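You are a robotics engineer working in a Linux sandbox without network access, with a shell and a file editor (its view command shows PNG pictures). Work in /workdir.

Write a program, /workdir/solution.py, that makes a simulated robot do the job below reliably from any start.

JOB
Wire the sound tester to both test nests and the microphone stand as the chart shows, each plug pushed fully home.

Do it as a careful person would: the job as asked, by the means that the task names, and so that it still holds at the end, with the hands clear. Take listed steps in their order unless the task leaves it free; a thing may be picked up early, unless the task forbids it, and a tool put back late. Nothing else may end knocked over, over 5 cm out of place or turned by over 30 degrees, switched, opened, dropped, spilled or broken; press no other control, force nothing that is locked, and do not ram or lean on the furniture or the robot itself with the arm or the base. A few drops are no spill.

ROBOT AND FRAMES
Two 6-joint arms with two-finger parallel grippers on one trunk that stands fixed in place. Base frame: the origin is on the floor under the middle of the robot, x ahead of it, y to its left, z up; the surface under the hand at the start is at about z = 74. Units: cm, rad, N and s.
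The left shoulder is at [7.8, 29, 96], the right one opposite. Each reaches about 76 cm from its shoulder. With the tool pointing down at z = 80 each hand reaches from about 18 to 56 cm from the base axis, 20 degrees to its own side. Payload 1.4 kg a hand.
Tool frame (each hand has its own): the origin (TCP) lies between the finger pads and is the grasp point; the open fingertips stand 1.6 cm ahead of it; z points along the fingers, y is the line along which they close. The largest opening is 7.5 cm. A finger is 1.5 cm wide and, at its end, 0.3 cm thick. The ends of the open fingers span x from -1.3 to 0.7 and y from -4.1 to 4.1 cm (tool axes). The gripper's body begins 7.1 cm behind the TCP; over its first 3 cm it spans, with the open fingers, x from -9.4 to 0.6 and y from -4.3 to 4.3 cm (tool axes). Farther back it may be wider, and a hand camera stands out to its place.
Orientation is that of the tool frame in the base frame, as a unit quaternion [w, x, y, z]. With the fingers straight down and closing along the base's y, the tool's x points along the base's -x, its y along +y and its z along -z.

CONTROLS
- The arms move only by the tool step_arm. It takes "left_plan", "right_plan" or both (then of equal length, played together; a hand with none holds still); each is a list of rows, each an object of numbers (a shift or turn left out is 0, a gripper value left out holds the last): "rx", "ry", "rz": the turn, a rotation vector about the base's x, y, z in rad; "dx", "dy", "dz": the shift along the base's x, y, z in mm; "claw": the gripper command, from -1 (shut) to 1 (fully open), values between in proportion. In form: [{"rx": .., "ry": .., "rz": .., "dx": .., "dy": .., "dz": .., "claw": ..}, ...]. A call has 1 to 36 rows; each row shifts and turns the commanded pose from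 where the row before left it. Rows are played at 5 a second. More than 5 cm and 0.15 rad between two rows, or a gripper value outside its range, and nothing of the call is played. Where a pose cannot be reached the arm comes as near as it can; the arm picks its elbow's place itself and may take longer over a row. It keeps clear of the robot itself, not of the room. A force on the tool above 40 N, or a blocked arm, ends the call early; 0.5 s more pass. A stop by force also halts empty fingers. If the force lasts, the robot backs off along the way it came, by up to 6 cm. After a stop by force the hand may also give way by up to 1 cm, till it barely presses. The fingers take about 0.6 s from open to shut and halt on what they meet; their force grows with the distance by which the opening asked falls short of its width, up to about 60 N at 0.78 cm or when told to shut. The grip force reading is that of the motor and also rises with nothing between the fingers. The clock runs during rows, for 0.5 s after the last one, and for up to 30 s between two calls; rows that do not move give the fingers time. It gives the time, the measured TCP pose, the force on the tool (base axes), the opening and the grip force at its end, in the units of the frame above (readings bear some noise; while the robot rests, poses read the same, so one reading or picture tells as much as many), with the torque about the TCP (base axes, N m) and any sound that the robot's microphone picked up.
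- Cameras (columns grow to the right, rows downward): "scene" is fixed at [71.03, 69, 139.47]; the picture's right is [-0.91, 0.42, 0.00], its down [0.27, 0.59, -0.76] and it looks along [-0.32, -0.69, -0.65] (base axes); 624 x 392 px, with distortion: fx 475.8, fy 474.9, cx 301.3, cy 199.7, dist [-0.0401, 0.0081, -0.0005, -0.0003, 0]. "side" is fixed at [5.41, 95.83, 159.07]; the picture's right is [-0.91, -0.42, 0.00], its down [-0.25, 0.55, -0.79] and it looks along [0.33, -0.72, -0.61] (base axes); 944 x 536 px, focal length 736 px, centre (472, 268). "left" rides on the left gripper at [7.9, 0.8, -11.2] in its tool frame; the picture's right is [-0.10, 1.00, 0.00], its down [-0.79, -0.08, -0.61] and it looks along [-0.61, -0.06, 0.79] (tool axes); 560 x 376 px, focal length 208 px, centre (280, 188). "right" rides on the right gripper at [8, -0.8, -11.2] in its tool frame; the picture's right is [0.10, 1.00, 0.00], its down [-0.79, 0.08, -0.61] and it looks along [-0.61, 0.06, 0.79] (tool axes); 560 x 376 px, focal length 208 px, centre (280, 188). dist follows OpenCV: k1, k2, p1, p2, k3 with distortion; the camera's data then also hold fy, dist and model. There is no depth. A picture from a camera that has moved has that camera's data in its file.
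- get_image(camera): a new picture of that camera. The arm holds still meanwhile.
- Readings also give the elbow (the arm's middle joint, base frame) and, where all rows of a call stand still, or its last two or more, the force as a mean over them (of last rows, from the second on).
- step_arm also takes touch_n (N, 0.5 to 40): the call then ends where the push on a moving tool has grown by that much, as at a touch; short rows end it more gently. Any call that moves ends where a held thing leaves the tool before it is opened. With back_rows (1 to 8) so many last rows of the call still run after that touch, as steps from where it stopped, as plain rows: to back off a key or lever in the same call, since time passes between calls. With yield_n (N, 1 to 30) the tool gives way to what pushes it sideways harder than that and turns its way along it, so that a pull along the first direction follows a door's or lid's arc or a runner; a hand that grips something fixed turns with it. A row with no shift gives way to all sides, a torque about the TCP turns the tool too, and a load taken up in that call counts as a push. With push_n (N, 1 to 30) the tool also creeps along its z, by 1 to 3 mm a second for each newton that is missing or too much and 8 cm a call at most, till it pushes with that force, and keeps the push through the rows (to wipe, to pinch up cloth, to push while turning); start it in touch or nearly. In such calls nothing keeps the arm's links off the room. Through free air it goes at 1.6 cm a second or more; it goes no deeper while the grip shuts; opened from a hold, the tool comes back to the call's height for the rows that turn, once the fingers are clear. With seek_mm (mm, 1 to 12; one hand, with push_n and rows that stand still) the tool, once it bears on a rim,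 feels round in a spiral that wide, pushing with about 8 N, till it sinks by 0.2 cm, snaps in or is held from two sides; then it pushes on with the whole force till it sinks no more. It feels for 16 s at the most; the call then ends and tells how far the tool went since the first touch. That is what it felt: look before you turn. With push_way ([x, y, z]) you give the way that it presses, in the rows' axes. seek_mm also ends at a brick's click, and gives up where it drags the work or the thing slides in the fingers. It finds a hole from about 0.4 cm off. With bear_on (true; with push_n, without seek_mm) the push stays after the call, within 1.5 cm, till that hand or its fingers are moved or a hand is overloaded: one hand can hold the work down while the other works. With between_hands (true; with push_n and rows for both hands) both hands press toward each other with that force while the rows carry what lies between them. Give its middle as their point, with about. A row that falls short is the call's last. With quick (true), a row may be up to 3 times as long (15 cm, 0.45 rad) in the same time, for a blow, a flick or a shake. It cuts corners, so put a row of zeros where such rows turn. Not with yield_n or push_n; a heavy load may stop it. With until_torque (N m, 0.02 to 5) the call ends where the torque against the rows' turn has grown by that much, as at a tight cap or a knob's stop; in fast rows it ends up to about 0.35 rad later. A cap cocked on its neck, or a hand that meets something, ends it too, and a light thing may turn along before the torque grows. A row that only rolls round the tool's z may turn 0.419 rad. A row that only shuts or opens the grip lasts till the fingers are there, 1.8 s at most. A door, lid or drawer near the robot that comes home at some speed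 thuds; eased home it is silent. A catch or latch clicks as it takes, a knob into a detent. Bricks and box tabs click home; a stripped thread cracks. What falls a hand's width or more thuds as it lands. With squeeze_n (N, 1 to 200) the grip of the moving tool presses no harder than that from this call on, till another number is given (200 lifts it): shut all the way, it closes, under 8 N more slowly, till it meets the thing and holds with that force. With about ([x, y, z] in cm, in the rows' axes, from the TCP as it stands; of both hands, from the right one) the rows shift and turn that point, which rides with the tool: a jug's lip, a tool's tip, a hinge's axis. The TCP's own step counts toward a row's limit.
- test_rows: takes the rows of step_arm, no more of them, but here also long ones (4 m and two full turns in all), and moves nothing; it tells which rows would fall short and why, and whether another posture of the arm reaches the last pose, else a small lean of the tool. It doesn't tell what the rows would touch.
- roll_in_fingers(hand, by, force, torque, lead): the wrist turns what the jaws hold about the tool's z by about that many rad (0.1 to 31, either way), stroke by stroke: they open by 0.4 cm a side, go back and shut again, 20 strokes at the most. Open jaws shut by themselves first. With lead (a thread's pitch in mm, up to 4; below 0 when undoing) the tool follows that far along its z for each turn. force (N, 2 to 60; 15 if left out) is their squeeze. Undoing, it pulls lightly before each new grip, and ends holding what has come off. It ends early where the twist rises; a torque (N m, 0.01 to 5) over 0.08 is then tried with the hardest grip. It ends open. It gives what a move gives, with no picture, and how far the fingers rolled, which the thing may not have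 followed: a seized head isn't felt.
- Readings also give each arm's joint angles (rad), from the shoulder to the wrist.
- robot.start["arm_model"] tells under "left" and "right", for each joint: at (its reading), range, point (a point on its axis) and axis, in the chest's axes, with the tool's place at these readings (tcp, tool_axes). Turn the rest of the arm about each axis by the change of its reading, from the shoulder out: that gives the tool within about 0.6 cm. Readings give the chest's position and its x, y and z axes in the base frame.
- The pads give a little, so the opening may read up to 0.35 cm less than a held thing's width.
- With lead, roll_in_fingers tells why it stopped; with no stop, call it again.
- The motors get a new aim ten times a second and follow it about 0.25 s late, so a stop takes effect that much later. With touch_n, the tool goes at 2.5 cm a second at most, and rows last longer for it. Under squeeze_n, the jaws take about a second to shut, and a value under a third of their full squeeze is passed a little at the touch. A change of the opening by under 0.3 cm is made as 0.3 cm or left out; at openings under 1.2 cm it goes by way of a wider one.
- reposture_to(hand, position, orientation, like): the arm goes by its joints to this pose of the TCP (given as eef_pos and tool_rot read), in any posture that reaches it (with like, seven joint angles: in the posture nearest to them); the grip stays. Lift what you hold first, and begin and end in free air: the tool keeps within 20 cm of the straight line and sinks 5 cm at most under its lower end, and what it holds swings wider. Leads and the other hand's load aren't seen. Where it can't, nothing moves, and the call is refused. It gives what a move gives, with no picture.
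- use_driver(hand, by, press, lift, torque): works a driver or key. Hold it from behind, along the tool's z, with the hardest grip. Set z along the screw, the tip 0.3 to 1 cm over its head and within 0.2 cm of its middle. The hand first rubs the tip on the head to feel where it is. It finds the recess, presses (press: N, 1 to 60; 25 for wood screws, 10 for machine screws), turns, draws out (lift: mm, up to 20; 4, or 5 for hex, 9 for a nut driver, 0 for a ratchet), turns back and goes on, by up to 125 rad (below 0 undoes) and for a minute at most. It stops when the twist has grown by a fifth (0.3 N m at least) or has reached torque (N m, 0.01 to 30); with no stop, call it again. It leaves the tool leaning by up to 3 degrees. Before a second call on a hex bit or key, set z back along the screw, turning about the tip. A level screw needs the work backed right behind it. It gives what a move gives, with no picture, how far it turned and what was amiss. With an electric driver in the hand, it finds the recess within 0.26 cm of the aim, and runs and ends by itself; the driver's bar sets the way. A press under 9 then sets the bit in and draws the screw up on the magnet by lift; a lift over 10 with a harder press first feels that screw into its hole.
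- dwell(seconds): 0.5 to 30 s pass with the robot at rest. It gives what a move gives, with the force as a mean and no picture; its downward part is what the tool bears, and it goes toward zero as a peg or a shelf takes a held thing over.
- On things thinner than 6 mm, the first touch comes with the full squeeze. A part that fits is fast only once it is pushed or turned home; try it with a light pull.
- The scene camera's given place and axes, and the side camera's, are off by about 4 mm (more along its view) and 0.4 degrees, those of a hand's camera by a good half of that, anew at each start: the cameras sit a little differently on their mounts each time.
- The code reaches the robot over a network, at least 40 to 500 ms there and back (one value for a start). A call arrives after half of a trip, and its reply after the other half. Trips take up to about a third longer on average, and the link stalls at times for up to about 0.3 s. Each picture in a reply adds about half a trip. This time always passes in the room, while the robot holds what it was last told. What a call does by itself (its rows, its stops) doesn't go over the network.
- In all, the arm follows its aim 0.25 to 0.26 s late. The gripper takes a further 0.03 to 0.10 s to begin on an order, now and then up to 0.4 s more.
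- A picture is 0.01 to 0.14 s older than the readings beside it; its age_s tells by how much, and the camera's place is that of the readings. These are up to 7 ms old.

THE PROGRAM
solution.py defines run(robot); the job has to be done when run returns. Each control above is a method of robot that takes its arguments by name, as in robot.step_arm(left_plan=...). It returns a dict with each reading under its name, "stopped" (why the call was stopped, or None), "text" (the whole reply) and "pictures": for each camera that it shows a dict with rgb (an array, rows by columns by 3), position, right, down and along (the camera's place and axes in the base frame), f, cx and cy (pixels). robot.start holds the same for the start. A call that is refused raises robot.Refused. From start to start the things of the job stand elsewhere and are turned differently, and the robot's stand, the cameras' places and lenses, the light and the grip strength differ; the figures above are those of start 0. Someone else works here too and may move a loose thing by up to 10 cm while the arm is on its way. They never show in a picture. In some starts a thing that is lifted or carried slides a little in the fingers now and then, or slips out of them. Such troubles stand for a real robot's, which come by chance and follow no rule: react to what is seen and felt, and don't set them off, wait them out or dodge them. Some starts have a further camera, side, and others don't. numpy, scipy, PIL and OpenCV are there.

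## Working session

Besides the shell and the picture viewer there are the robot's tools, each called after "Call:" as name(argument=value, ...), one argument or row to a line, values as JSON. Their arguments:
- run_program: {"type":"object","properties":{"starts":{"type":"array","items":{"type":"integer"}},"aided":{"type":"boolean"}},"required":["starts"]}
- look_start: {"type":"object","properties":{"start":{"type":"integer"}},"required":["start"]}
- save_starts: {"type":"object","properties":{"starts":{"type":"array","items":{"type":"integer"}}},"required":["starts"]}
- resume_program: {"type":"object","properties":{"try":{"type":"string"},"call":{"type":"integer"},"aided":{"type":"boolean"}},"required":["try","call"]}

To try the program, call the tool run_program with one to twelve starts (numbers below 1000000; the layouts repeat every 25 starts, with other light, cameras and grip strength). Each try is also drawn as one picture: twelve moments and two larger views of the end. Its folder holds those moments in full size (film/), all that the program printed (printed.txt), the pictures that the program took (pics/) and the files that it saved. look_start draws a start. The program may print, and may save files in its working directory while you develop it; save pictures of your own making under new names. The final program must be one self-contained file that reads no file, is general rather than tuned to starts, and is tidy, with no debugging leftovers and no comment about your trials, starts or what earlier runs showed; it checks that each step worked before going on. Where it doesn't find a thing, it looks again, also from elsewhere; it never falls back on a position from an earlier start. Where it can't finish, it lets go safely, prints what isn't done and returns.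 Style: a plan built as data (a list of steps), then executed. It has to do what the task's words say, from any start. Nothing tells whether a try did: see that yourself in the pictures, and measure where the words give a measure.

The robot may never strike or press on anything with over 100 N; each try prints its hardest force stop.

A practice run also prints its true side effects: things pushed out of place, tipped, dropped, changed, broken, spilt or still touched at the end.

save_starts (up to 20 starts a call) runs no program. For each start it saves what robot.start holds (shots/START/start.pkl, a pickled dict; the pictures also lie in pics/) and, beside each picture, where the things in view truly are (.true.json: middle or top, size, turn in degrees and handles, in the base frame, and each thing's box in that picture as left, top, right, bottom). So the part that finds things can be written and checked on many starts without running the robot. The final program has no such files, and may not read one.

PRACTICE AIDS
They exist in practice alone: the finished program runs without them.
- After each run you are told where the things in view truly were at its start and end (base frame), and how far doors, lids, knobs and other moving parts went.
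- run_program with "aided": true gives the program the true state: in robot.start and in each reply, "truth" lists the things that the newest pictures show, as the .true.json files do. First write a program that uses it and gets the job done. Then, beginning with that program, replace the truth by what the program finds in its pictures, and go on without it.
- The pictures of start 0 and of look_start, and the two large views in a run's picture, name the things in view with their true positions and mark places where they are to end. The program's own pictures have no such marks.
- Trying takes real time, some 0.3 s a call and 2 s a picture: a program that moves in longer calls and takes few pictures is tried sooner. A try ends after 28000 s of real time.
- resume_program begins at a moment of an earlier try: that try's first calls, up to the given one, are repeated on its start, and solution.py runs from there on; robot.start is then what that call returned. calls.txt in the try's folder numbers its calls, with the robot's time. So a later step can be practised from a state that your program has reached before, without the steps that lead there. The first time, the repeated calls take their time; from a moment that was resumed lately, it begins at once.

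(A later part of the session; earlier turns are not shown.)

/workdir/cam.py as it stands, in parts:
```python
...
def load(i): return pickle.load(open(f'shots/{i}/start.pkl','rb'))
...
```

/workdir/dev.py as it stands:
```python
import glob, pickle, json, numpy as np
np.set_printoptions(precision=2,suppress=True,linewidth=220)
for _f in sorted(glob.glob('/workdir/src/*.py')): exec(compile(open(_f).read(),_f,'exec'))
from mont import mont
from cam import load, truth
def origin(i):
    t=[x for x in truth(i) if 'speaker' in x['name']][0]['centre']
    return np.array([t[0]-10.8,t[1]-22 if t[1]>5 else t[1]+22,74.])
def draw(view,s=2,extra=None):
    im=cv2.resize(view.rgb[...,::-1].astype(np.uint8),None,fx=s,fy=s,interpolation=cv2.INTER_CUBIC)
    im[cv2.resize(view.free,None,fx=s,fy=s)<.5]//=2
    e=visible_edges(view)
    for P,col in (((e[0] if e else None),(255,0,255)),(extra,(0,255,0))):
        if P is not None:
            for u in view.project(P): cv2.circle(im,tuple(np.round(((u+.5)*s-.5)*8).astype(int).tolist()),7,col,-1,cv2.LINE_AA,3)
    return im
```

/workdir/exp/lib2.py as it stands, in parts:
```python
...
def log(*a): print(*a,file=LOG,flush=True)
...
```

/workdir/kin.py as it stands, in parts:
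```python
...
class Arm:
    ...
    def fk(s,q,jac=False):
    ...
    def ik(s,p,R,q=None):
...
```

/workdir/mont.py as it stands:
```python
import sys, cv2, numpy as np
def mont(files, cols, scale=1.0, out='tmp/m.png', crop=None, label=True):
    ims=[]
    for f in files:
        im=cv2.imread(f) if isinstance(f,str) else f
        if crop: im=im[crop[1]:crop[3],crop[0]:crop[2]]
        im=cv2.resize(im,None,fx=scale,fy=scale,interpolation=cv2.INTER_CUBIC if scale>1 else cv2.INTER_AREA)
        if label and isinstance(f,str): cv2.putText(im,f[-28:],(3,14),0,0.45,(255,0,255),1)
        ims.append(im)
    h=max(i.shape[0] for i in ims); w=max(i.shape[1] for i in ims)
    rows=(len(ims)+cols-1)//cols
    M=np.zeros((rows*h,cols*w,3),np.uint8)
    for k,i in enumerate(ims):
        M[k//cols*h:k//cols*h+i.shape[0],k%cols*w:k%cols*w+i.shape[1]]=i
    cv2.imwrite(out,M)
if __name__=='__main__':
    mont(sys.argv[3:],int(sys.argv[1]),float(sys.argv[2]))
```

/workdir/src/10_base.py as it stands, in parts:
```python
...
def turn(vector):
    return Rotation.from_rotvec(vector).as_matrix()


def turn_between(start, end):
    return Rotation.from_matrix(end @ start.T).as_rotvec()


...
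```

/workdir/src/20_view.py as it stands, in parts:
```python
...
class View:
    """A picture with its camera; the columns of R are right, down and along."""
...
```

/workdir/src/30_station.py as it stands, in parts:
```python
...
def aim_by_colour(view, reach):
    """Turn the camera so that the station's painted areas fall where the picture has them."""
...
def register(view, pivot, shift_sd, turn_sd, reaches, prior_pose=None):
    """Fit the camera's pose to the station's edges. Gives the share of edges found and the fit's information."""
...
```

```bash
cd /workdir; cat > a5.py <<'E'
from dev import *
from kin import Arm
import os
for st in (0,1,2):
  O=origin(st); d0=load(st); fn=f'tmp/cal{st}.pkl'
  if not os.path.exists(fn):
    out=[]
    for tag,r,cmd in pickle.load(open(f'runs/008_start{st}/log.pkl','rb')):
        if tag!='pic': continue
        for n,d in r['pictures'].items():
            v=View(d); v.p=v.p-O
            cv2.fillPoly(v.free,[np.array([[222,150],[232,150],[238,250],[325,250],[325,150],[342,150],[455,255],[400,376],[160,376],[115,255]])],0)
            p0,R0=v.p.copy(),v.R.copy(); piv=np.array(r[n+'_eef_pos'])-O
            sc=aim_by_colour(v,28); q,I=register(v,piv,1,.07,(8,6,4,3,2,2),(p0,R0))
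            w=turn_between(R0,v.R); dp=v.p-piv-turn(w)@(p0-piv)
            out.append((n,q,np.r_[dp,w],I,np.array(r[n+'_joint angles'])[[0,1,3,4,5,6]],cmd[n]))
    pickle.dump(out,open(fn,'wb'))
  out=pickle.load(open(fn,'rb'))
  for h in HANDS:
    A=Arm(d0['arm_model'][h],np.array(d0['chest position'])); print(st,h)
    for n,q,e,I,qq,cmd in out:
        if n!=h or (st,h) not in((0,'left'),(1,'right')): continue
        J=A.fk(qq,True)[2]; qc=A.ik(*cmd,qq)[0]
        print('%.2f'%q,e[:3],np.degrees(e[3:]),'dq',np.round(np.linalg.solve(J,e)*1000).astype(int),'dir',np.round((qc-qq)*1000).astype(int),'q',qq)
    print(np.array([q for n,q,*_ in out if n==h]))
E
python3 a5.py
```

```text
0 left
0.82 [-0.37 -0.6   1.05] [-2.27 -0.13  1.8 ] dq [ 13 -29 -12  28   0  57] dir [-10 -20  24 -27  -8 -17] q [ 0.41 -0.11  2.25  0.33  1.65  0.11]
0.83 [-0.25 -0.43  1.04] [-2.25 -0.23  2.21] dq [  7 -27 -13  25   1  58] dir [  2   5 -13  13 -13 -12] q [ 0.41 -0.11  2.22  0.38  1.65  0.1 ]
0.89 [-0.87 -0.44  0.83] [-2.05 -2.28  1.36] dq [  8 -61  60 -43   6  48] dir [-11   9  11 -17 -13 -11] q [-0.02  0.03  2.48 -0.37  1.48 -0.06]
0.86 [-0.34 -0.44  0.36] [-1.04 -2.62  2.46] dq [ 12 -56  49 -37   5  55] dir [  8  13 -22  18   8  16] q [0.18 0.06 2.15 0.67 1.63 0.26]
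0.86 [-0.38 -0.48  0.32] [-1.16 -2.76  2.59] dq [ 14 -58  52 -40   6  60] dir [  6  -8  14  14   9 -12] q [0.21 0.06 2.16 0.67 1.66 0.23]
0.85 [-0.47 -0.39  0.29] [-0.78 -2.62  2.49] dq [ 12 -57  62 -52  10  55] dir [  0  10 -14 -12 -13 -15] q [0.21 0.22 2.02 0.65 1.58 0.02]
0.91 [-0.87 -0.41  0.85] [-2.08 -2.09  1.31] dq [  7 -57  60 -45   6  47] dir [ -5  14  15 -23  -5 -11] q [ 0.    0.1   2.44 -0.4   1.45 -0.07]
0.91 [-0.88 -0.4   0.83] [-1.91 -2.07  1.29] dq [  7 -58  59 -42   5  45] dir [ -9 -15  11  -2 -12   8] q [-0.03  0.08  2.48 -0.41  1.44 -0.07]
0.88 [-0.3  -0.29  0.36] [-0.87 -2.23  1.99] dq [  1 -52  40 -29  -3  41] dir [-12  -8 -21  11   9 -15] q [-0.09 -0.12  2.26  0.59  1.48 -0.17]
0.84 [-0.89 -0.2   0.69] [-1.3  -1.45  1.31] dq [ -4 -55  60 -44  -3  38] dir [ -9  18   3 -20 -15 -10] q [-0.22  0.14  2.29 -0.17  1.04 -0.39]
0.83 [-0.9  -0.26  0.73] [-1.34 -1.52  1.1 ] dq [ -4 -54  59 -44  -5  37] dir [-11  15  10 -22  10  11] q [-0.23  0.14  2.29 -0.21  1.05 -0.37]
0.81 [-0.34 -0.42  0.42] [-1.17 -2.85  2.31] dq [  9 -58  51 -39   4  52] dir [  4   2 -19  12  10  14] q [ 0.05 -0.01  2.18  0.55  1.67  0.22]
0.84 [-0.71 -0.47  0.67] [-2.16 -2.4   2.12] dq [ 16 -61  57 -38  12  59] dir [  3  13  12 -24   7 -16] q [0.23 0.05 2.36 0.05 1.7  0.18]
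0.83 [-0.7  -0.55  0.67] [-1.9  -2.26  1.89] dq [ 20 -62  55 -36  14  56] dir [-14 -12  16 -17 -12 -12] q [0.21 0.01 2.42 0.04 1.62 0.17]
0.81 [-0.32 -0.59  0.35] [-1.05 -2.56  2.07] dq [ 16 -55  45 -34   3  54] dir [ -9  14 -20   9  10   9] q [0.16 0.03 2.2  0.65 1.64 0.27]
0.85 [-0.84 -0.64  0.87] [-2.53 -2.67  1.07] dq [ 16 -59  59 -41   8  52] dir [-10  11  14 -25   6  -8] q [ 0.11  0.07  2.53 -0.45  1.75  0.13]
0.86 [-0.85 -0.48  0.85] [-2.55 -2.73  1.27] dq [ 12 -59  60 -44   7  52] dir [ -2  12 -17  19   8 -16] q [ 0.12  0.08  2.51 -0.43  1.75  0.07]
0.86 [-0.86 -0.52  0.83] [-2.25 -2.61  1.21] dq [ 14 -62  58 -37   9  50] dir [ -8 -15  13 -21 -11  15] q [ 0.09  0.04  2.58 -0.44  1.74  0.09]
0.87 [-0.58 -0.55  0.67] [-1.63 -2.94  1.7 ] dq [ 12 -60  59 -44   7  49] dir [-10  13 -17  16  -9  13] q [0.04 0.04 2.14 0.26 1.7  0.13]
0.78 [ 0.15 -0.28  0.85] [-1.95 -0.83  1.14] dq [ -3 -15 -15  18 -16  35] dir [ -8 -18  20  10  -9  -9] q [-0.03  0.04  2.14  0.27  1.63  0.12]
0.80 [-0.54 -0.55  0.49] [-1.77 -2.42  2.27] dq [ 18 -55  56 -44  10  59] dir [ 5 16 -8 12 13 13] q [0.32 0.15 2.16 0.39 1.69 0.27]
0.83 [-0.5  -0.54  0.46] [-1.84 -2.46  2.26] dq [ 18 -56  52 -40  10  59] dir [  7 -16  16  14  12  11] q [0.34 0.06 2.21 0.44 1.7  0.29]
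0.84 [-0.57 -0.57  0.43] [-1.61 -2.54  2.05] dq [ 21 -59  57 -44  12  57] dir [ -7  10 -16  15 -10  -9] q [0.32 0.06 2.21 0.45 1.64 0.24]
0.76 [-0.84 -0.27  0.83] [-1.79 -2.04  1.25] dq [ -3 -62  54 -32  -5  42] dir [ -6  14  15 -25 -14 -10] q [-0.15 -0.01  2.61 -0.44  1.33 -0.16]
[0.82 0.83 0.89 0.86 0.86 0.85 0.91 0.91 0.88 0.84 0.83 0.81 0.84 0.83 0.81 0.85 0.86 0.86 0.87 0.78 0.8  0.83 0.84 0.76]
0 right
[0.86 0.85 0.74 0.84 0.74 0.89 0.37 0.74 0.89 0.78 0.77 0.84 0.8  0.81 0.83 0.7  0.72 0.65 0.68 0.74 0.85 0.9  0.86 0.72]
1 left
[0.82 0.85 0.54 0.85 0.84 0.85 0.57 0.9  0.87 0.79 0.42 0.84 0.88 0.86 0.81 0.85 0.89 0.89 0.92 0.89 0.8  0.78 0.81 0.81]
1 right
0.87 [-0.63  0.03 -0.13] [-0.53 -0.07  2.36] dq [  3 -25  19   6 -17 -35] dir [  1 -14  20 -21  -4 -14] q [ 0.31 -0.38  2.45  0.39  1.59  0.04]
0.87 [-0.27  0.15  0.22] [-0.36  1.15  2.67] dq [ -3   7 -23  37 -30 -40] dir [ -3  -9 -16  15  -4  -9] q [ 0.27 -0.38  2.44  0.44  1.56  0.03]
0.73 [0.05 0.31 0.17] [-0.8   2.01  2.47] dq [  4   1 -44  84 -21 -40] dir [-10  14  15 -23 -15 -15] q [-0.2  -0.15  2.64 -0.33  1.33 -0.15]
0.80 [-0.39  0.33  0.31] [1.14 0.41 2.16] dq [  0 -15  -1  21 -29 -31] dir [  4  10 -16  12   6   8] q [ 0.05 -0.15  2.35  0.68  1.6   0.14]
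0.85 [-0.34  0.4   0.28] [1.02 0.29 2.52] dq [  4 -13  -1  18 -27 -34] dir [ -6 -16  13  11  -7   8] q [ 0.03 -0.16  2.37  0.68  1.59  0.2 ]
0.94 [-0.37  0.13  0.32] [0.97 0.49 2.04] dq [ -5 -13  -1  22 -27 -35] dir [  5   7 -13 -13 -13 -11] q [ 0.1   0.02  2.25  0.63  1.56 -0.09]
0.73 [-0.01  0.3   0.13] [-0.9   2.11  2.36] dq [  4  -3 -43  89 -19 -40] dir [ -9  11  15 -22 -14  -4] q [-0.16 -0.07  2.62 -0.38  1.33 -0.17]
0.73 [0.01 0.1  0.12] [-0.88  2.04  2.14] dq [ -3  -1 -43  86 -22 -40] dir [  1 -17  16  18   2 -11] q [-0.14 -0.11  2.64 -0.38  1.33 -0.18]
0.92 [-0.2   0.42  0.25] [ 0.92 -0.27  2.57] dq [ -2 -12  -1  20 -33 -38] dir [-12 -15 -25  25   2 -13] q [-0.3  -0.27  2.39  0.64  1.4  -0.36]
0.82 [-0.52  0.15  0.11] [-0.4  -1.38  2.08] dq [-13 -18  23  -5 -38 -41] dir [-11  16   8 -20 -16 -12] q [-0.4   0.02  2.4  -0.08  0.91 -0.53]
0.82 [-0.47  0.01  0.11] [-0.33 -1.33  1.82] dq [-16 -14  19  -2 -36 -40] dir [  0  11 -10  -4 -10 -12] q [-0.39  0.03  2.4  -0.08  0.88 -0.57]
0.84 [-0.52  0.41  0.04] [ 0.77 -0.15  2.31] dq [  1 -26  19   4 -29 -31] dir [ -2 -11 -23  17   2   5] q [-0.1  -0.19  2.36  0.56  1.61  0.08]
0.82 [-0.42  0.14 -0.01] [-0.19  0.39  2.49] dq [ -4 -14   8  11 -28 -38] dir [  5  11  14 -23   8  -9] q [ 0.11 -0.17  2.57  0.05  1.62  0.08]
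0.82 [-0.38  0.13 -0.06] [-0.28  0.75  2.59] dq [ -4 -11   5  13 -29 -40] dir [  6 -13  12  19  13   8] q [ 0.17 -0.21  2.6   0.07  1.73  0.09]
0.80 [-0.47  0.47  0.22] [0.93 0.02 2.41] dq [  9 -24  10  13 -25 -28] dir [ -7  11 -20  16  -6   4] q [ 0.02 -0.18  2.4   0.65  1.62  0.14]
0.71 [-0.03  0.45  0.18] [-0.95  2.66  2.53] dq [  8 -13 -44 101 -20 -35] dir [-13  14  12 -29   0 -15] q [-0.04 -0.13  2.73 -0.45  1.63  0.05]
0.74 [-0.01  0.41  0.15] [-1.01  2.71  2.63] dq [  6  -8 -45  97 -22 -39] dir [-13  16 -22  17  -8   5] q [-0.05 -0.12  2.7  -0.42  1.63  0.1 ]
0.71 [-0.07  0.4   0.2 ] [-0.94  2.71  2.42] dq [  9 -14 -44 103 -16 -36] dir [-13 -12  15 -29 -14 -13] q [-0.08 -0.18  2.77 -0.42  1.6   0.02]
0.85 [-0.57  0.52 -0.05] [-0.25 -0.12  2.6 ] dq [  7 -27  26  -3 -22 -32] dir [ -9  16 -20  15   3   5] q [-0.11 -0.15  2.32  0.26  1.6   0.03]
0.86 [-0.56  0.31 -0.09] [-0.21  0.09  2.37] dq [  1 -24  24  -2 -23 -33] dir [  2 -15  17  14   8   6] q [-0.05 -0.16  2.33  0.27  1.67  0.07]
0.84 [-0.39  0.11  0.15] [0.18 0.59 2.43] dq [ -2 -12   2  16 -25 -37] dir [ 1 10 15 11 -5  4] q [ 0.24 -0.06  2.37  0.37  1.67  0.2 ]
0.90 [-0.3   0.13  0.31] [0.33 1.39 2.44] dq [ -6   0 -19  37 -31 -39] dir [  3 -14  16  12   2   3] q [ 0.26 -0.19  2.43  0.46  1.67  0.21]
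0.92 [-0.33  0.18  0.28] [0.52 1.47 2.43] dq [ -4  -1 -17  34 -32 -38] dir [  0   5 -12   9   8   4] q [ 0.28 -0.14  2.4   0.49  1.72  0.27]
0.74 [0.09 0.26 0.33] [-0.56  1.67  2.68] dq [  3  -6 -46  94 -23 -46] dir [-11  15  17 -35 -19 -17] q [-0.37 -0.17  2.73 -0.35  1.16 -0.29]
[0.87 0.87 0.73 0.8  0.85 0.94 0.73 0.73 0.92 0.82 0.82 0.84 0.82 0.82 0.8  0.71 0.74 0.71 0.85 0.86 0.84 0.9  0.92 0.74]
2 left
[0.88 0.88 0.72 0.86 0.88 0.91 0.74 0.74 0.89 0.84 0.8  0.85 0.84 0.85 0.8  0.7  0.69 0.86 0.76 0.77 0.81 0.84 0.88 0.82]
2 right
[0.89 0.87 0.35 0.46 0.4  0.54 0.74 0.82 0.86 0.28 0.27 0.84 0.8  0.8  0.39 0.69 0.69 0.79 0.7  0.76 0.82 0.85 0.85 0.76]
```

```bash
cd /workdir && ls && ls runs exp src tmp && cat src/*.py
```

```text
a1.py
a2.py
a3.py
a4.py
a5.py
cam.py
dev.py
exp
kin.py
mont.py
pics
runs
shots
solution.py
src
start0
tmp
v.py
exp:
arm.py
e1.py
e2.py
e3.py
e4.py
e5.py
lib.py
lib2.py

runs:
003_start0
004_start0
004_start1
005_start0
006_start0
007_start0
008_start0
008_start1
008_start2

src:
10_base.py
20_view.py
30_station.py

tmp:
V.pkl
a.png
cal0.pkl
cal1.pkl
cal2.pkl
m.png
import heapq
from dataclasses import dataclass, field

import cv2
import numpy as np
from scipy import ndimage
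from scipy.spatial.transform import Rotation

HANDS = ("left", "right")
UP = np.array([0.0, 0.0, 1.0])


def turn(vector):
    return Rotation.from_rotvec(vector).as_matrix()


def turn_between(start, end):
    return Rotation.from_matrix(end @ start.T).as_rotvec()


def unit(v):
    return v / np.maximum(np.linalg.norm(v, axis=-1, keepdims=True), 1e-9)


def wrap(angle):
    return (angle + np.pi) % (2 * np.pi) - np.pi


def heading(angle):
    return np.array([np.cos(angle), np.sin(angle), 0.0])


def tool_axes(yaw, pitch):
    """Fingers down, leant forward by pitch, then turned about the vertical by yaw."""
    return turn([0, 0, yaw]) @ turn([0, -pitch, 0]) @ np.diag([-1.0, 1.0, -1.0])


# ---------------------------------------------------------------- pictures

class View:
    """A picture with its camera; the columns of R are right, down and along."""

    def __init__(self, data):
        self.p = np.array(data["position"], float)
        self.R = Rotation.from_matrix(np.array([data["right"], data["down"], data["along"]]).T).as_matrix()
        self.K = np.array([[data["f"], 0, data["cx"] - 0.5], [0, data.get("fy", data["f"]), data["cy"] - 0.5],
                           [0, 0, 1.0]])
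        self.dist = np.array(data.get("dist", np.zeros(5)), float)
        self.rgb = np.asarray(data["rgb"], np.float32)
        self.lab = cv2.cvtColor(self.rgb / 255, cv2.COLOR_RGB2Lab)
        self.free = np.ones(self.rgb.shape[:2], np.float32)

    def project(self, points, p=None, R=None):
        local = (points - (self.p if p is None else p)) @ (self.R if R is None else R)
        depth = np.maximum(local[..., 2], 1e-3)
        x, y = np.clip(local[..., 0] / depth, -3, 3), np.clip(local[..., 1] / depth, -3, 3)
        k1, k2, p1, p2, k3 = self.dist
        r = np.minimum(x * x + y * y, 1.0)
        gain = 1 + r * (k1 + r * (k2 + r * k3))
        x, y = x * gain + 2 * p1 * x * y + p2 * (r + 2 * x * x), y * gain + p1 * (r + 2 * y * y) + 2 * p2 * x * y
        return np.stack([x * self.K[0, 0] + self.K[0, 2], y * self.K[1, 1] + self.K[1, 2]], -1)

    def rays(self, pixels):
        flat = cv2.undistortPoints(np.reshape(pixels, (-1, 1, 2)).astype(float), self.K, self.dist)[:, 0]
        return unit(np.c_[flat, np.ones(len(flat))] @ self.R.T).reshape(np.shape(pixels)[:-1] + (3,))

    def sees(self, points):
        return sample(self.free, self.project(points)) > 0.99


def sample(image, pixels):
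    """Interpolated values at pixels of any shape; zero outside the image."""
    flat = np.reshape(pixels, (-1, 2)).astype(np.float32)
    padded = np.pad(flat, ((0, 1024 - len(flat) % 1024), (0, 0))).reshape(-1, 1024, 2)
    values = cv2.remap(image, padded, None, cv2.INTER_LINEAR)
    return values.reshape((-1,) + image.shape[2:])[:len(flat)].reshape(np.shape(pixels)[:-1] + image.shape[2:])


def across(view, points, tangents):
    """Pixels of points on edges, and the edges' normals in the picture."""
    pixels = view.project(points)
    along = unit(view.project(points + 0.05 * tangents) - pixels)
    return pixels, np.stack([along[:, 1], -along[:, 0]], -1)


def find_edges(view, pixels, normals, reach, contrast=None, spread=1.5):
    """Offset along each normal to the likeliest edge, and a weight for it.

    contrast is the expected direction of the colour step, or zero where it is unknown."""
    steps = np.arange(-reach - 1, reach + 1.01, 0.5)
    side = np.stack([-normals[:, 1], normals[:, 0]], -1)
    places = pixels[:, None] + steps[None, :, None] * normals[:, None]
    profile = np.mean([sample(view.lab, places + t * side[:, None]) for t in np.linspace(-spread, spread, 5)], 0)
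    slope = ndimage.gaussian_filter1d(profile, 1.4, axis=1, order=1, mode="nearest") * 2
    strength = np.linalg.norm(slope, axis=2)
    if contrast is not None:
        strength = np.where(contrast.any(1)[:, None], np.einsum("nsc,nc->ns", slope, contrast), strength)
    peak = np.zeros(strength.shape, bool)
    peak[:, 2:-2] = (strength[:, 2:-2] >= strength[:, 1:-3]) & (strength[:, 2:-2] > strength[:, 3:-1])
    merit = np.where(peak, np.sqrt(np.maximum(strength, 0)) * np.exp(-0.7 * (steps / reach) ** 2), 0)
    best, rows = np.clip(merit.argmax(1), 1, len(steps) - 2), np.arange(len(pixels))
    a, b, c = (strength[rows, best + i] for i in (-1, 0, 1))
    offset = steps[best] + np.clip(0.25 * (a - c) / np.minimum(a - 2 * b + c, -1e-6), -0.5, 0.5)
    clear = (sample(view.free, places[:, [0, -1]]) > 0.99).all(1)
    return offset, np.clip((b - 1.0) / 4.0, 0, 1) * (merit.max(1) > 0) * clear


def fit_edges(place, start, prior, information, pixels, normals, weights, scale):
    """Robust least squares for the parameters with which place() puts its pixels on the found edges."""
    x = start.copy()
    for _ in range(5):
        now = place(x)
        error = ((now - pixels) * normals).sum(1)
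        jacobian = np.stack([((place(x + d) - now) * normals).sum(1) for d in 1e-4 * np.eye(len(x))], 1) / 1e-4
        w = weights / (1 + (error / scale) ** 2) ** 2
        normal = (jacobian.T * w) @ jacobian + information
        x = x - np.linalg.solve(normal, (jacobian.T * w) @ error + information @ (x - prior))
    return x, normal, ((place(x) - pixels) * normals).sum(1)


def tint(rgb):
    """Colour apart from brightness, and a little of the brightness."""
    total = rgb.sum(-1) + 40
    return np.stack([(rgb[..., 0] - rgb[..., 1]) / total, (rgb[..., 2] - (rgb[..., 0] + rgb[..., 1]) / 2) / total,
                     0.1 * np.log(total)], -1).astype(np.float32)


# ---------------------------------------------------------------- the station

# Build of the station in cm. Origin: on the bench under the tester's middle socket.
BODIES = {  # lowest corner, highest corner, colour
    "nest 1": ((-3.0, 15.8, 0.1), (16.0, 28.2, 4.2), (55, 95, 160)),
    "tester": ((-3.0, -12.0, 0.1), (19.4, 12.0, 4.8), (180, 185, 182)),
    "nest 2": ((-3.0, -28.2, 0.1), (16.0, -15.8, 4.2), (215, 120, 40)),
    "stand": ((-3.0, -37.1, 0.1), (11.9, -31.3, 4.2), (55, 55, 60)),
}
SPEAKERS = [((6.3, y - 5.3, 4.2), (15.3, y + 5.3, 9.0)) for y in (22.0, -22.0)]
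SOCKETS = {  # body, place along the row, colour
    "nest 1 AUDIO": ("nest 1", 24.6, "white"), "nest 1 POWER": ("nest 1", 19.4, "red"),
    "tester POWER 1": ("tester", 9.0, "red"), "tester AUDIO 1": ("tester", 4.5, "white"),
    "tester AUDIO 2": ("tester", 0.0, "white"), "tester POWER 2": ("tester", -4.5, "red"),
    "tester MIC": ("tester", -9.0, "yellow"), "nest 2 POWER": ("nest 2", -19.4, "red"),
    "nest 2 AUDIO": ("nest 2", -24.6, "white"), "stand MIC": ("stand", -34.2, "yellow"),
}
RING_RADIUS, BEVEL = 1.12, 0.28
PAINT = {"red": (190, 55, 55), "white": (225, 225, 222), "yellow": (220, 185, 50), "bench": (40, 85, 72)}


def socket_place(name):
    body, y, _ = SOCKETS[name]
    return np.array([0.0, y, BODIES[body][1][2]])


def cast(origin, rays):
    """Distance to, and colour of, what each ray meets on the bare station; NaN colour where unknown."""
    rays = np.where(np.abs(rays) < 1e-9, 1e-9, rays)
    distance = np.where(rays[..., 2] < 0, -origin[2] / rays[..., 2], 1e3)
    spot = origin + rays * distance[..., None]
    on_bench = (np.abs(spot[..., 0] + 6) < 26) & (np.abs(spot[..., 1] + 3) < 37)
    colour = np.where(on_bench[..., None], PAINT["bench"], np.nan)
    for low, high, paint in list(BODIES.values()) + [(*s, (np.nan,) * 3) for s in SPEAKERS]:
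        a, b = (low - origin) / rays, (high - origin) / rays
        enter = np.minimum(a, b)
        near = enter.max(-1)
        hit = (near < np.maximum(a, b).min(-1)) & (near > 0) & (near < distance)
        distance = np.where(hit, near, distance)
        colour[hit] = np.where(enter[hit].argmax(-1) == 2, 1.0, 0.7)[:, None] * paint
    spot = origin + rays * distance[..., None]
    for name, (_, _, paint) in SOCKETS.items():
        colour[np.linalg.norm(spot - socket_place(name), axis=-1) < RING_RADIUS] = PAINT[paint]
    return distance, colour


def station_edges(eye):
    """Points along the bodies' rounded edges and the sockets' rings, their tangents, and how far each is trusted."""
    points, tangents, outward = [], [], []
    for low, high, _ in BODIES.values():
        core = np.array([low, high]) + [[BEVEL], [-BEVEL]]
        for axis, count in enumerate((18, 24, 9)):
            u, v = (axis + 1) % 3, (axis + 2) % 3
            for i, j, t in np.ndindex(2, 2, count):
                point, out = np.zeros((2, 3))
                point[[axis, u, v]] = np.interp(t, (-1, count), core[:, axis]), core[i, u], core[j, v]
                out[[u, v]] = 2 * i - 1, 2 * j - 1
                points.append(point)
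                tangents.append(np.eye(3)[axis])
                outward.append(out / np.sqrt(2))
    grazing = unit(np.cross(tangents, np.array(points) - eye))
    lean = (grazing * outward).sum(1, keepdims=True)
    outline = np.abs(lean) > 0.707
    keep = outline[:, 0] | (np.array(outward)[:, 2] > 0)
    trust = list(np.where(outline[:, 0], 0.5, 0.2)[keep])
    points = list((points + BEVEL * np.where(outline, grazing * np.sign(lean), outward))[keep])
    tangents = list(np.array(tangents)[keep])
    for name in SOCKETS:
        for angle in np.arange(20) * np.pi / 10:
            points.append(socket_place(name) + RING_RADIUS * heading(angle))
            tangents.append(heading(angle + np.pi / 2))
            trust.append(1.0)
    return np.array(points), np.array(tangents), np.array(trust)


def visible_edges(view):
    """The station's edges in sight, with the colour step that each should show."""
    points, tangents, trust = station_edges(view.p)
    rays = points - view.p
    keep = view.sees(points) & (cast(view.p, unit(rays))[0] > np.linalg.norm(rays, axis=1) - 1.0)
    points, tangents, trust = points[keep], tangents[keep], trust[keep]
    if len(points) < 20:
        return None
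    pixels, normals = across(view, points, tangents)
    sides = np.stack([cast(view.p, view.rays(pixels + s * normals))[1] for s in (-1.0, 1.0)])
    lab = cv2.cvtColor(np.nan_to_num(sides).astype(np.float32) / 255, cv2.COLOR_RGB2Lab)
    step = lab[1] - lab[0]
    telling = ~np.isnan(sides).any((0, 2)) & (np.linalg.norm(step[:, 1:], axis=1) + 0.5 * abs(step[:, 0]) > 20)
    return points, tangents, trust, unit(step) * telling[:, None]


def aim_by_colour(view, reach):
    """Turn the camera so that the station's painted areas fall where the picture has them."""
    size = np.array(view.free.shape[::-1]) // 2
    margin = reach // 2
    grid = np.stack(np.meshgrid(*(np.arange(-margin, n + margin) * 2 + 0.5 for n in size)), -1)
    model = tint(cast(view.p, view.rays(grid))[1])
    known = (~np.isnan(model[..., 0])).astype(np.float32)
    free = (cv2.resize(view.free, size, interpolation=cv2.INTER_AREA) > 0.99).astype(np.float32)
    seen = tint(cv2.resize(view.rgb, size, interpolation=cv2.INTER_AREA))
    best = (-np.inf, None)
    for roll in np.arange(-2, 3) * reach * 0.0015:
        spin = cv2.getRotationMatrix2D(tuple(view.K[:2, 2] / 2 + margin), np.degrees(roll), 1)
        a, mask = (cv2.warpAffine(m, spin, known.shape[::-1]) for m in (np.nan_to_num(model), known))
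        score = masked_match(a, mask, seen, free)
        row, column = np.unravel_index(score.argmax(), score.shape)
        if score.max() > best[0]:
            best = (score.max(), np.array([-(row - margin) * 2 / view.K[0, 0], (column - margin) * 2 / view.K[0, 0], roll]))
    view.R = view.R @ turn(best[1])
    return best[0]


def masked_match(large, large_mask, small, small_mask):
    """Normalised correlation of two masked colour images at each place of the small one in the large."""
    def slide(a, b):
        return cv2.matchTemplate(np.float32(a), np.float32(b), cv2.TM_CCORR)
    count = np.maximum(slide(large_mask, small_mask), 1)
    cross = spread_a = spread_b = 0
    for c in range(3):
        a, b = large[..., c] * large_mask, small[..., c] * small_mask
        sum_a, sum_b = slide(a, small_mask), slide(large_mask, b)
        cross = cross + slide(a, b) - sum_a * sum_b / count
        spread_a = spread_a + slide(a * large[..., c], small_mask) - sum_a ** 2 / count
        spread_b = spread_b + slide(large_mask, b * small[..., c]) - sum_b ** 2 / count
    return cross / np.sqrt(np.maximum(spread_a, 1) * np.maximum(spread_b, 1))


def register(view, pivot, shift_sd, turn_sd, reaches, prior_pose=None):
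    """Fit the camera's pose to the station's edges. Gives the share of edges found and the fit's information."""
    p0, R0 = prior_pose or (view.p, view.R)
    start_turn = turn_between(R0, view.R)
    x = np.r_[view.p - pivot - turn(start_turn) @ (p0 - pivot), start_turn]
    prior = np.diag(np.repeat([shift_sd, turn_sd], 3) ** -2.0)

    def pose(x):
        change = turn(x[3:])
        return pivot + x[:3] + change @ (p0 - pivot), change @ R0

    for reach in reaches:
        edges = visible_edges(view)
        if edges is None:
            return 0.0, np.zeros((6, 6))
        points, tangents, trust, contrast = edges
        pixels, normals = across(view, points, tangents)
        offset, weights = find_edges(view, pixels, normals, reach, contrast)
        x, normal, error = fit_edges(lambda x: view.project(points, *pose(x)), x, np.zeros(6), prior,
                                     pixels + offset[:, None] * normals, normals, weights * trust,
                                     0.35 * reach + 0.3)
        view.p, view.R = pose(x)
    return np.mean((np.abs(error) < 1.0) & (weights > 0)), normal - prior
```

```bash
cd /workdir && cat exp/lib.py exp/arm.py exp/lib2.py exp/e5.py; cat dev.py cam.py v.py mont.py
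```

```text
import numpy as np, cv2, pickle, time, os
from scipy.spatial.transform import Rotation as Rot
np.set_printoptions(precision=2,suppress=True,linewidth=200)
def rv(v): return Rot.from_rotvec(v).as_matrix()
def logr(R): return Rot.from_matrix(R).as_rotvec()
def quat(q): return Rot.from_quat([q[1],q[2],q[3],q[0]]).as_matrix()
DOWN=np.diag([-1.,1,-1])
def tool(yaw,pitch): return rv([0,0,np.radians(yaw)])@rv([0,-np.radians(pitch),0])@DOWN
class Bot:
    def __init__(s,robot):
        s.r=robot; s.last=robot.start; s.log=[]
        s.cmd={h:s.pose(h) for h in ('left','right')}
    def pose(s,h): return np.array(s.last[h+'_eef_pos']),quat(s.last[h+'_tool_rot'])
    def rec(s,tag,r):
        s.last=r; s.log.append((tag,r,{h:(c[0].copy(),c[1].copy()) for h,c in s.cmd.items()})); return r
    def show(s,h,tag=''):
        p,R=s.pose(h); r=s.last
        print(tag,h,'t',r['time'],'p',p,'err',p-s.cmd[h][0],'rot',np.degrees(logr(R@s.cmd[h][1].T)),'F',r[h+'_force'],'op',r[h+'_opening'],r[h+'_finger_force'],r['stopped'])
    def move(s,speed=2.0,rot=0.12,claw=None,hold=0,**kw):
        T={h:kw.pop(h) for h in ('left','right') if h in kw}
        n=1
        for h,(p,R) in T.items():
            n=max(n,int(np.ceil(np.linalg.norm(np.array(p)-s.cmd[h][0])/speed)),int(np.ceil(np.linalg.norm(logr(R@s.cmd[h][1].T))/rot)))
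        n=min(n,36-hold); plans={}
        for h,(p,R) in T.items():
            d=(np.array(p)-s.cmd[h][0])*10/n; w=logr(R@s.cmd[h][1].T)/n
            row=dict(dx=d[0],dy=d[1],dz=d[2],rx=w[0],ry=w[1],rz=w[2]); row={k:float(v) for k,v in row.items()}
            if claw is not None: row['claw']=claw
            plans[h+'_plan']=[row]*n+[{'dx':0.}]*hold; s.cmd[h]=(np.array(p,float),R)
        return s.rec('move',s.r.step_arm(**plans,**kw))
    def grip(s,h,claw,n=4,**kw):
        return s.rec('grip',s.r.step_arm(**{h+'_plan':[{'claw':claw}]*n},**kw))
    def pic(s,c):
        r=s.r.get_image(camera=c); m=dict(s.last); m.update(r); return s.rec('pic',m)
    def save(s): pickle.dump(s.log,open('log.pkl','wb'))
class Arm:
    def __init__(s,m,chest):
        idx=[0,1,3,4,5,6]
        s.at=np.array(m['at'])[idx]; s.rng=np.array(m['range'])[idx]
        s.pt=np.array(m['point'])[idx]+chest; s.ax=np.array(m['axis'])[idx]
        s.ax/=np.linalg.norm(s.ax,axis=1)[:,None]
        s.tcp=np.array(m['tcp'])+chest; s.R0=Rot.from_matrix(np.array(m['tool_axes']).T).as_matrix()
    def fk(s,q,jac=False):
        R=np.eye(3);t=np.zeros(3);P=[];A=[]
        for i in range(6):
            P.append(R@s.pt[i]+t);A.append(R@s.ax[i])
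            Ri=rv(s.ax[i]*(q[i]-s.at[i])); ti=s.pt[i]-Ri@s.pt[i]
            t=R@ti+t;R=R@Ri
        p=R@s.tcp+t;Rt=R@s.R0
        if jac:
            J=np.array([np.r_[np.cross(A[i],p-P[i]),A[i]] for i in range(6)]).T
            return p,Rt,J,np.array(P)
        return p,Rt
    def ik(s,p,R,q=None):
        q=s.at.copy() if q is None else q.copy()
        W=np.array([1,1,1,20,20,20.])
        for _ in range(80):
            pp,RR,J,_P=s.fk(q,True)
            e=np.r_[p-pp,Rot.from_matrix(R@RR.T).as_rotvec()]*W
            if np.linalg.norm(e)<1e-2:break
            Jw=J*W[:,None]
            dq=np.linalg.solve(Jw.T@Jw+0.5*np.eye(6),Jw.T@e)
            dq*=min(1,0.3/np.abs(dq).max())
            q=np.clip(q+dq,s.rng[:,0],s.rng[:,1])
        return q,np.linalg.norm(e)
DB=np.array([9,17,16,17,12,12])/1000.
LOG=open('out.txt','w')
def log(*a): print(*a,file=LOG,flush=True)
class Bot2(Bot):
    def __init__(s,robot,model=None):
        super().__init__(robot); st=model or robot.start
        s.A={h:Arm(st['arm_model'][h],np.array(st['chest position'])) for h in ('left','right')}
        s.g={h:np.zeros(6) for h in s.A}
    def show(s,h,tag=''):
        p,R=s.pose(h); r=s.last
        log(tag,h[0],'t',r['time'],'p',p,'err',p-s.cmd[h][0],'rot',np.degrees(logr(R@s.cmd[h][1].T)),'F',r[h+'_force'],'op',r[h+'_opening'],r[h+'_finger_force'],r['stopped'])
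    def Q(s,h): return np.array(s.last[h+'_joint angles'])[[0,1,3,4,5,6]]
    def fine(s,h,p,R,n=5,tol=0.12):
        A=s.A[h]; qt,e=A.ik(np.array(p,float),R,s.Q(h)); g=s.g[h]
        for i in range(n):
            q0=s.Q(h); d=qt-q0; sg=np.where(np.abs(d)>0.0025,np.sign(d),0)
            qc=np.where(sg!=0,qt,q0)+g+sg*DB*0.9
            s.move(hold=2,**{h:A.fk(qc)})
            q=s.Q(h); g+=np.where(sg!=0,0.7*(qt-q),0)
            pp,RR=s.pose(h)
            if np.linalg.norm(pp-p)<tol: break
        log('fine',h,i+1,pp-p,np.degrees(logr(RR@R.T)),'g',g*1000)
    def true(s,name,near,cam='side'):
        r=s.pic(cam); c=[x for x in r['truth']['things'] if x['name']==name] if isinstance(r['truth'],dict) else [x for x in r['truth'] if x['name']==name]
        return min(c,key=lambda x:np.linalg.norm(np.array(x['centre'])-near))
def run(robot):
    b=Bot2(robot); rng=np.random.default_rng(1)
    sp=[x for x in robot.start['truth']['things'] if 'speaker' in x['name']][0]['centre'] if isinstance(robot.start['truth'],dict) else [x for x in robot.start['truth'] if 'speaker' in x['name']][0]['centre']
    X=sp[0]-10.8; Y=sp[1]-22 if sp[1]>5 else sp[1]+22
    L=[]
    for i in range(16):
        pt=rng.choice([15,25,40,57,57,57]); L.append((X-rng.uniform(4,12)-(57-pt)*.2,rng.uniform(12,30),rng.uniform(86,93),rng.uniform(-30,15),pt))
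    for i,(x,y,z,yaw,pt) in enumerate(L):
        def go(d,w):
            b.move(hold=3,speed=3,rot=.14,left=(np.array([x,Y-3+y,z])+d,rv(w)@tool(yaw,pt)),right=(np.array([x,Y-3-y,z])+d,rv(w)@tool(-yaw,pt)))
        go(np.zeros(3),np.zeros(3)); b.pic('left'); b.pic('right')
        if i%2==0:
            go(rng.normal(size=3)*.8,rng.normal(size=3)*.05); b.pic('left'); b.pic('right')
    b.save()
import glob, pickle, json, numpy as np
np.set_printoptions(precision=2,suppress=True,linewidth=220)
for _f in sorted(glob.glob('/workdir/src/*.py')): exec(compile(open(_f).read(),_f,'exec'))
from mont import mont
from cam import load, truth
def origin(i):
    t=[x for x in truth(i) if 'speaker' in x['name']][0]['centre']
    return np.array([t[0]-10.8,t[1]-22 if t[1]>5 else t[1]+22,74.])
def draw(view,s=2,extra=None):
    im=cv2.resize(view.rgb[...,::-1].astype(np.uint8),None,fx=s,fy=s,interpolation=cv2.INTER_CUBIC)
    im[cv2.resize(view.free,None,fx=s,fy=s)<.5]//=2
    e=visible_edges(view)
    for P,col in (((e[0] if e else None),(255,0,255)),(extra,(0,255,0))):
        if P is not None:
            for u in view.project(P): cv2.circle(im,tuple(np.round(((u+.5)*s-.5)*8).astype(int).tolist()),7,col,-1,cv2.LINE_AA,3)
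    return im
import numpy as np, cv2, pickle, json
class Cam:
    def __init__(s,d):
        s.p=np.array(d['position'],float); R=np.array([d['right'],d['down'],d['along']],float).T
        u,_,vt=np.linalg.svd(R); s.R=u@vt
        s.K=np.array([[d['f'],0,d['cx']],[0,d.get('fy',d['f']),d['cy']],[0,0,1.]])
        s.dist=np.array(d.get('dist',np.zeros(5)),float); s.rgb=d.get('rgb')
    def proj(s,X):
        X=np.asarray(X,float); sh=X.shape[:-1]
        c=(X.reshape(-1,3)-s.p)@s.R
        x,y=c[:,0]/c[:,2],c[:,1]/c[:,2]; r=x*x+y*y; k=s.dist
        g=1+k[0]*r+k[1]*r*r+k[4]*r**3
        xd=x*g+2*k[2]*x*y+k[3]*(r+2*x*x); yd=y*g+k[2]*(r+2*y*y)+2*k[3]*x*y
        return np.stack([xd*s.K[0,0]+s.K[0,2],yd*s.K[1,1]+s.K[1,2]],-1).reshape(sh+(2,))
    def ray(s,uv):
        n=cv2.undistortPoints(np.asarray(uv,float).reshape(-1,1,2),s.K,s.dist).reshape(-1,2)
        d=np.c_[n,np.ones(len(n))]@s.R.T
        return d/np.linalg.norm(d,axis=1)[:,None]
    def at_z(s,uv,z):
        d=s.ray(uv); return s.p+d*((z-s.p[2])/d[:,2])[:,None]
def ortho(c,z,x0,x1,y0,y1,res):
    "top view: up is +x, left is +y"
    xs=np.arange(x1,x0,-res); ys=np.arange(y1,y0,-res)
    X=np.stack(np.broadcast_arrays(xs[:,None],ys[None,:],z),-1)
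    uv=c.proj(X).astype(np.float32)
    return cv2.remap(c.rgb,uv[...,0],uv[...,1],cv2.INTER_CUBIC)
def load(i): return pickle.load(open(f'shots/{i}/start.pkl','rb'))
def truth(i):
    allt={}
    for c in ['scene','side','left','right']:
        for x in json.load(open(f'shots/{i}/pics/000_{c}.true.json'))['things']:
            allt[(x['name'],tuple(x['centre']))]=x
    return list(allt.values())
"view pictures of a run: v.py run cols scale [crop x0,y0,x1,y1] names/last-N"
import sys,glob,os
from mont import *
run=sorted(glob.glob('runs/*'))[-1] if sys.argv[1]=='-' else sorted(glob.glob('runs/%s*'%sys.argv[1]))[-1]
a=sys.argv[4:]; crop=None
if a and ',' in a[0]: crop=tuple(map(int,a[0].split(','))); a=a[1:]
fs=[f for f in sorted(glob.glob(run+'/pics/*.png'),key=lambda f:int(os.path.basename(f).split('_')[0])) if not os.path.basename(f).startswith('000')]
if a and a[0] in('left','right','scene','side'): fs=[f for f in fs if a[0] in os.path.basename(f)]; a=a[1:]
if a and a[0].startswith('-'): fs=fs[int(a[0]):]
elif a: fs=[f for f in fs if str(int(os.path.basename(f).split('_')[0])) in a]
mont(fs,int(sys.argv[2]),float(sys.argv[3]),crop=crop)
import sys, cv2, numpy as np
def mont(files, cols, scale=1.0, out='tmp/m.png', crop=None, label=True):
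    ims=[]
    for f in files:
        im=cv2.imread(f) if isinstance(f,str) else f
        if crop: im=im[crop[1]:crop[3],crop[0]:crop[2]]
        im=cv2.resize(im,None,fx=scale,fy=scale,interpolation=cv2.INTER_CUBIC if scale>1 else cv2.INTER_AREA)
        if label and isinstance(f,str): cv2.putText(im,f[-28:],(3,14),0,0.45,(255,0,255),1)
        ims.append(im)
    h=max(i.shape[0] for i in ims); w=max(i.shape[1] for i in ims)
    rows=(len(ims)+cols-1)//cols
    M=np.zeros((rows*h,cols*w,3),np.uint8)
    for k,i in enumerate(ims):
        M[k//cols*h:k//cols*h+i.shape[0],k%cols*w:k%cols*w+i.shape[1]]=i
    cv2.imwrite(out,M)
if __name__=='__main__':
    mont(sys.argv[3:],int(sys.argv[1]),float(sys.argv[2]))
```

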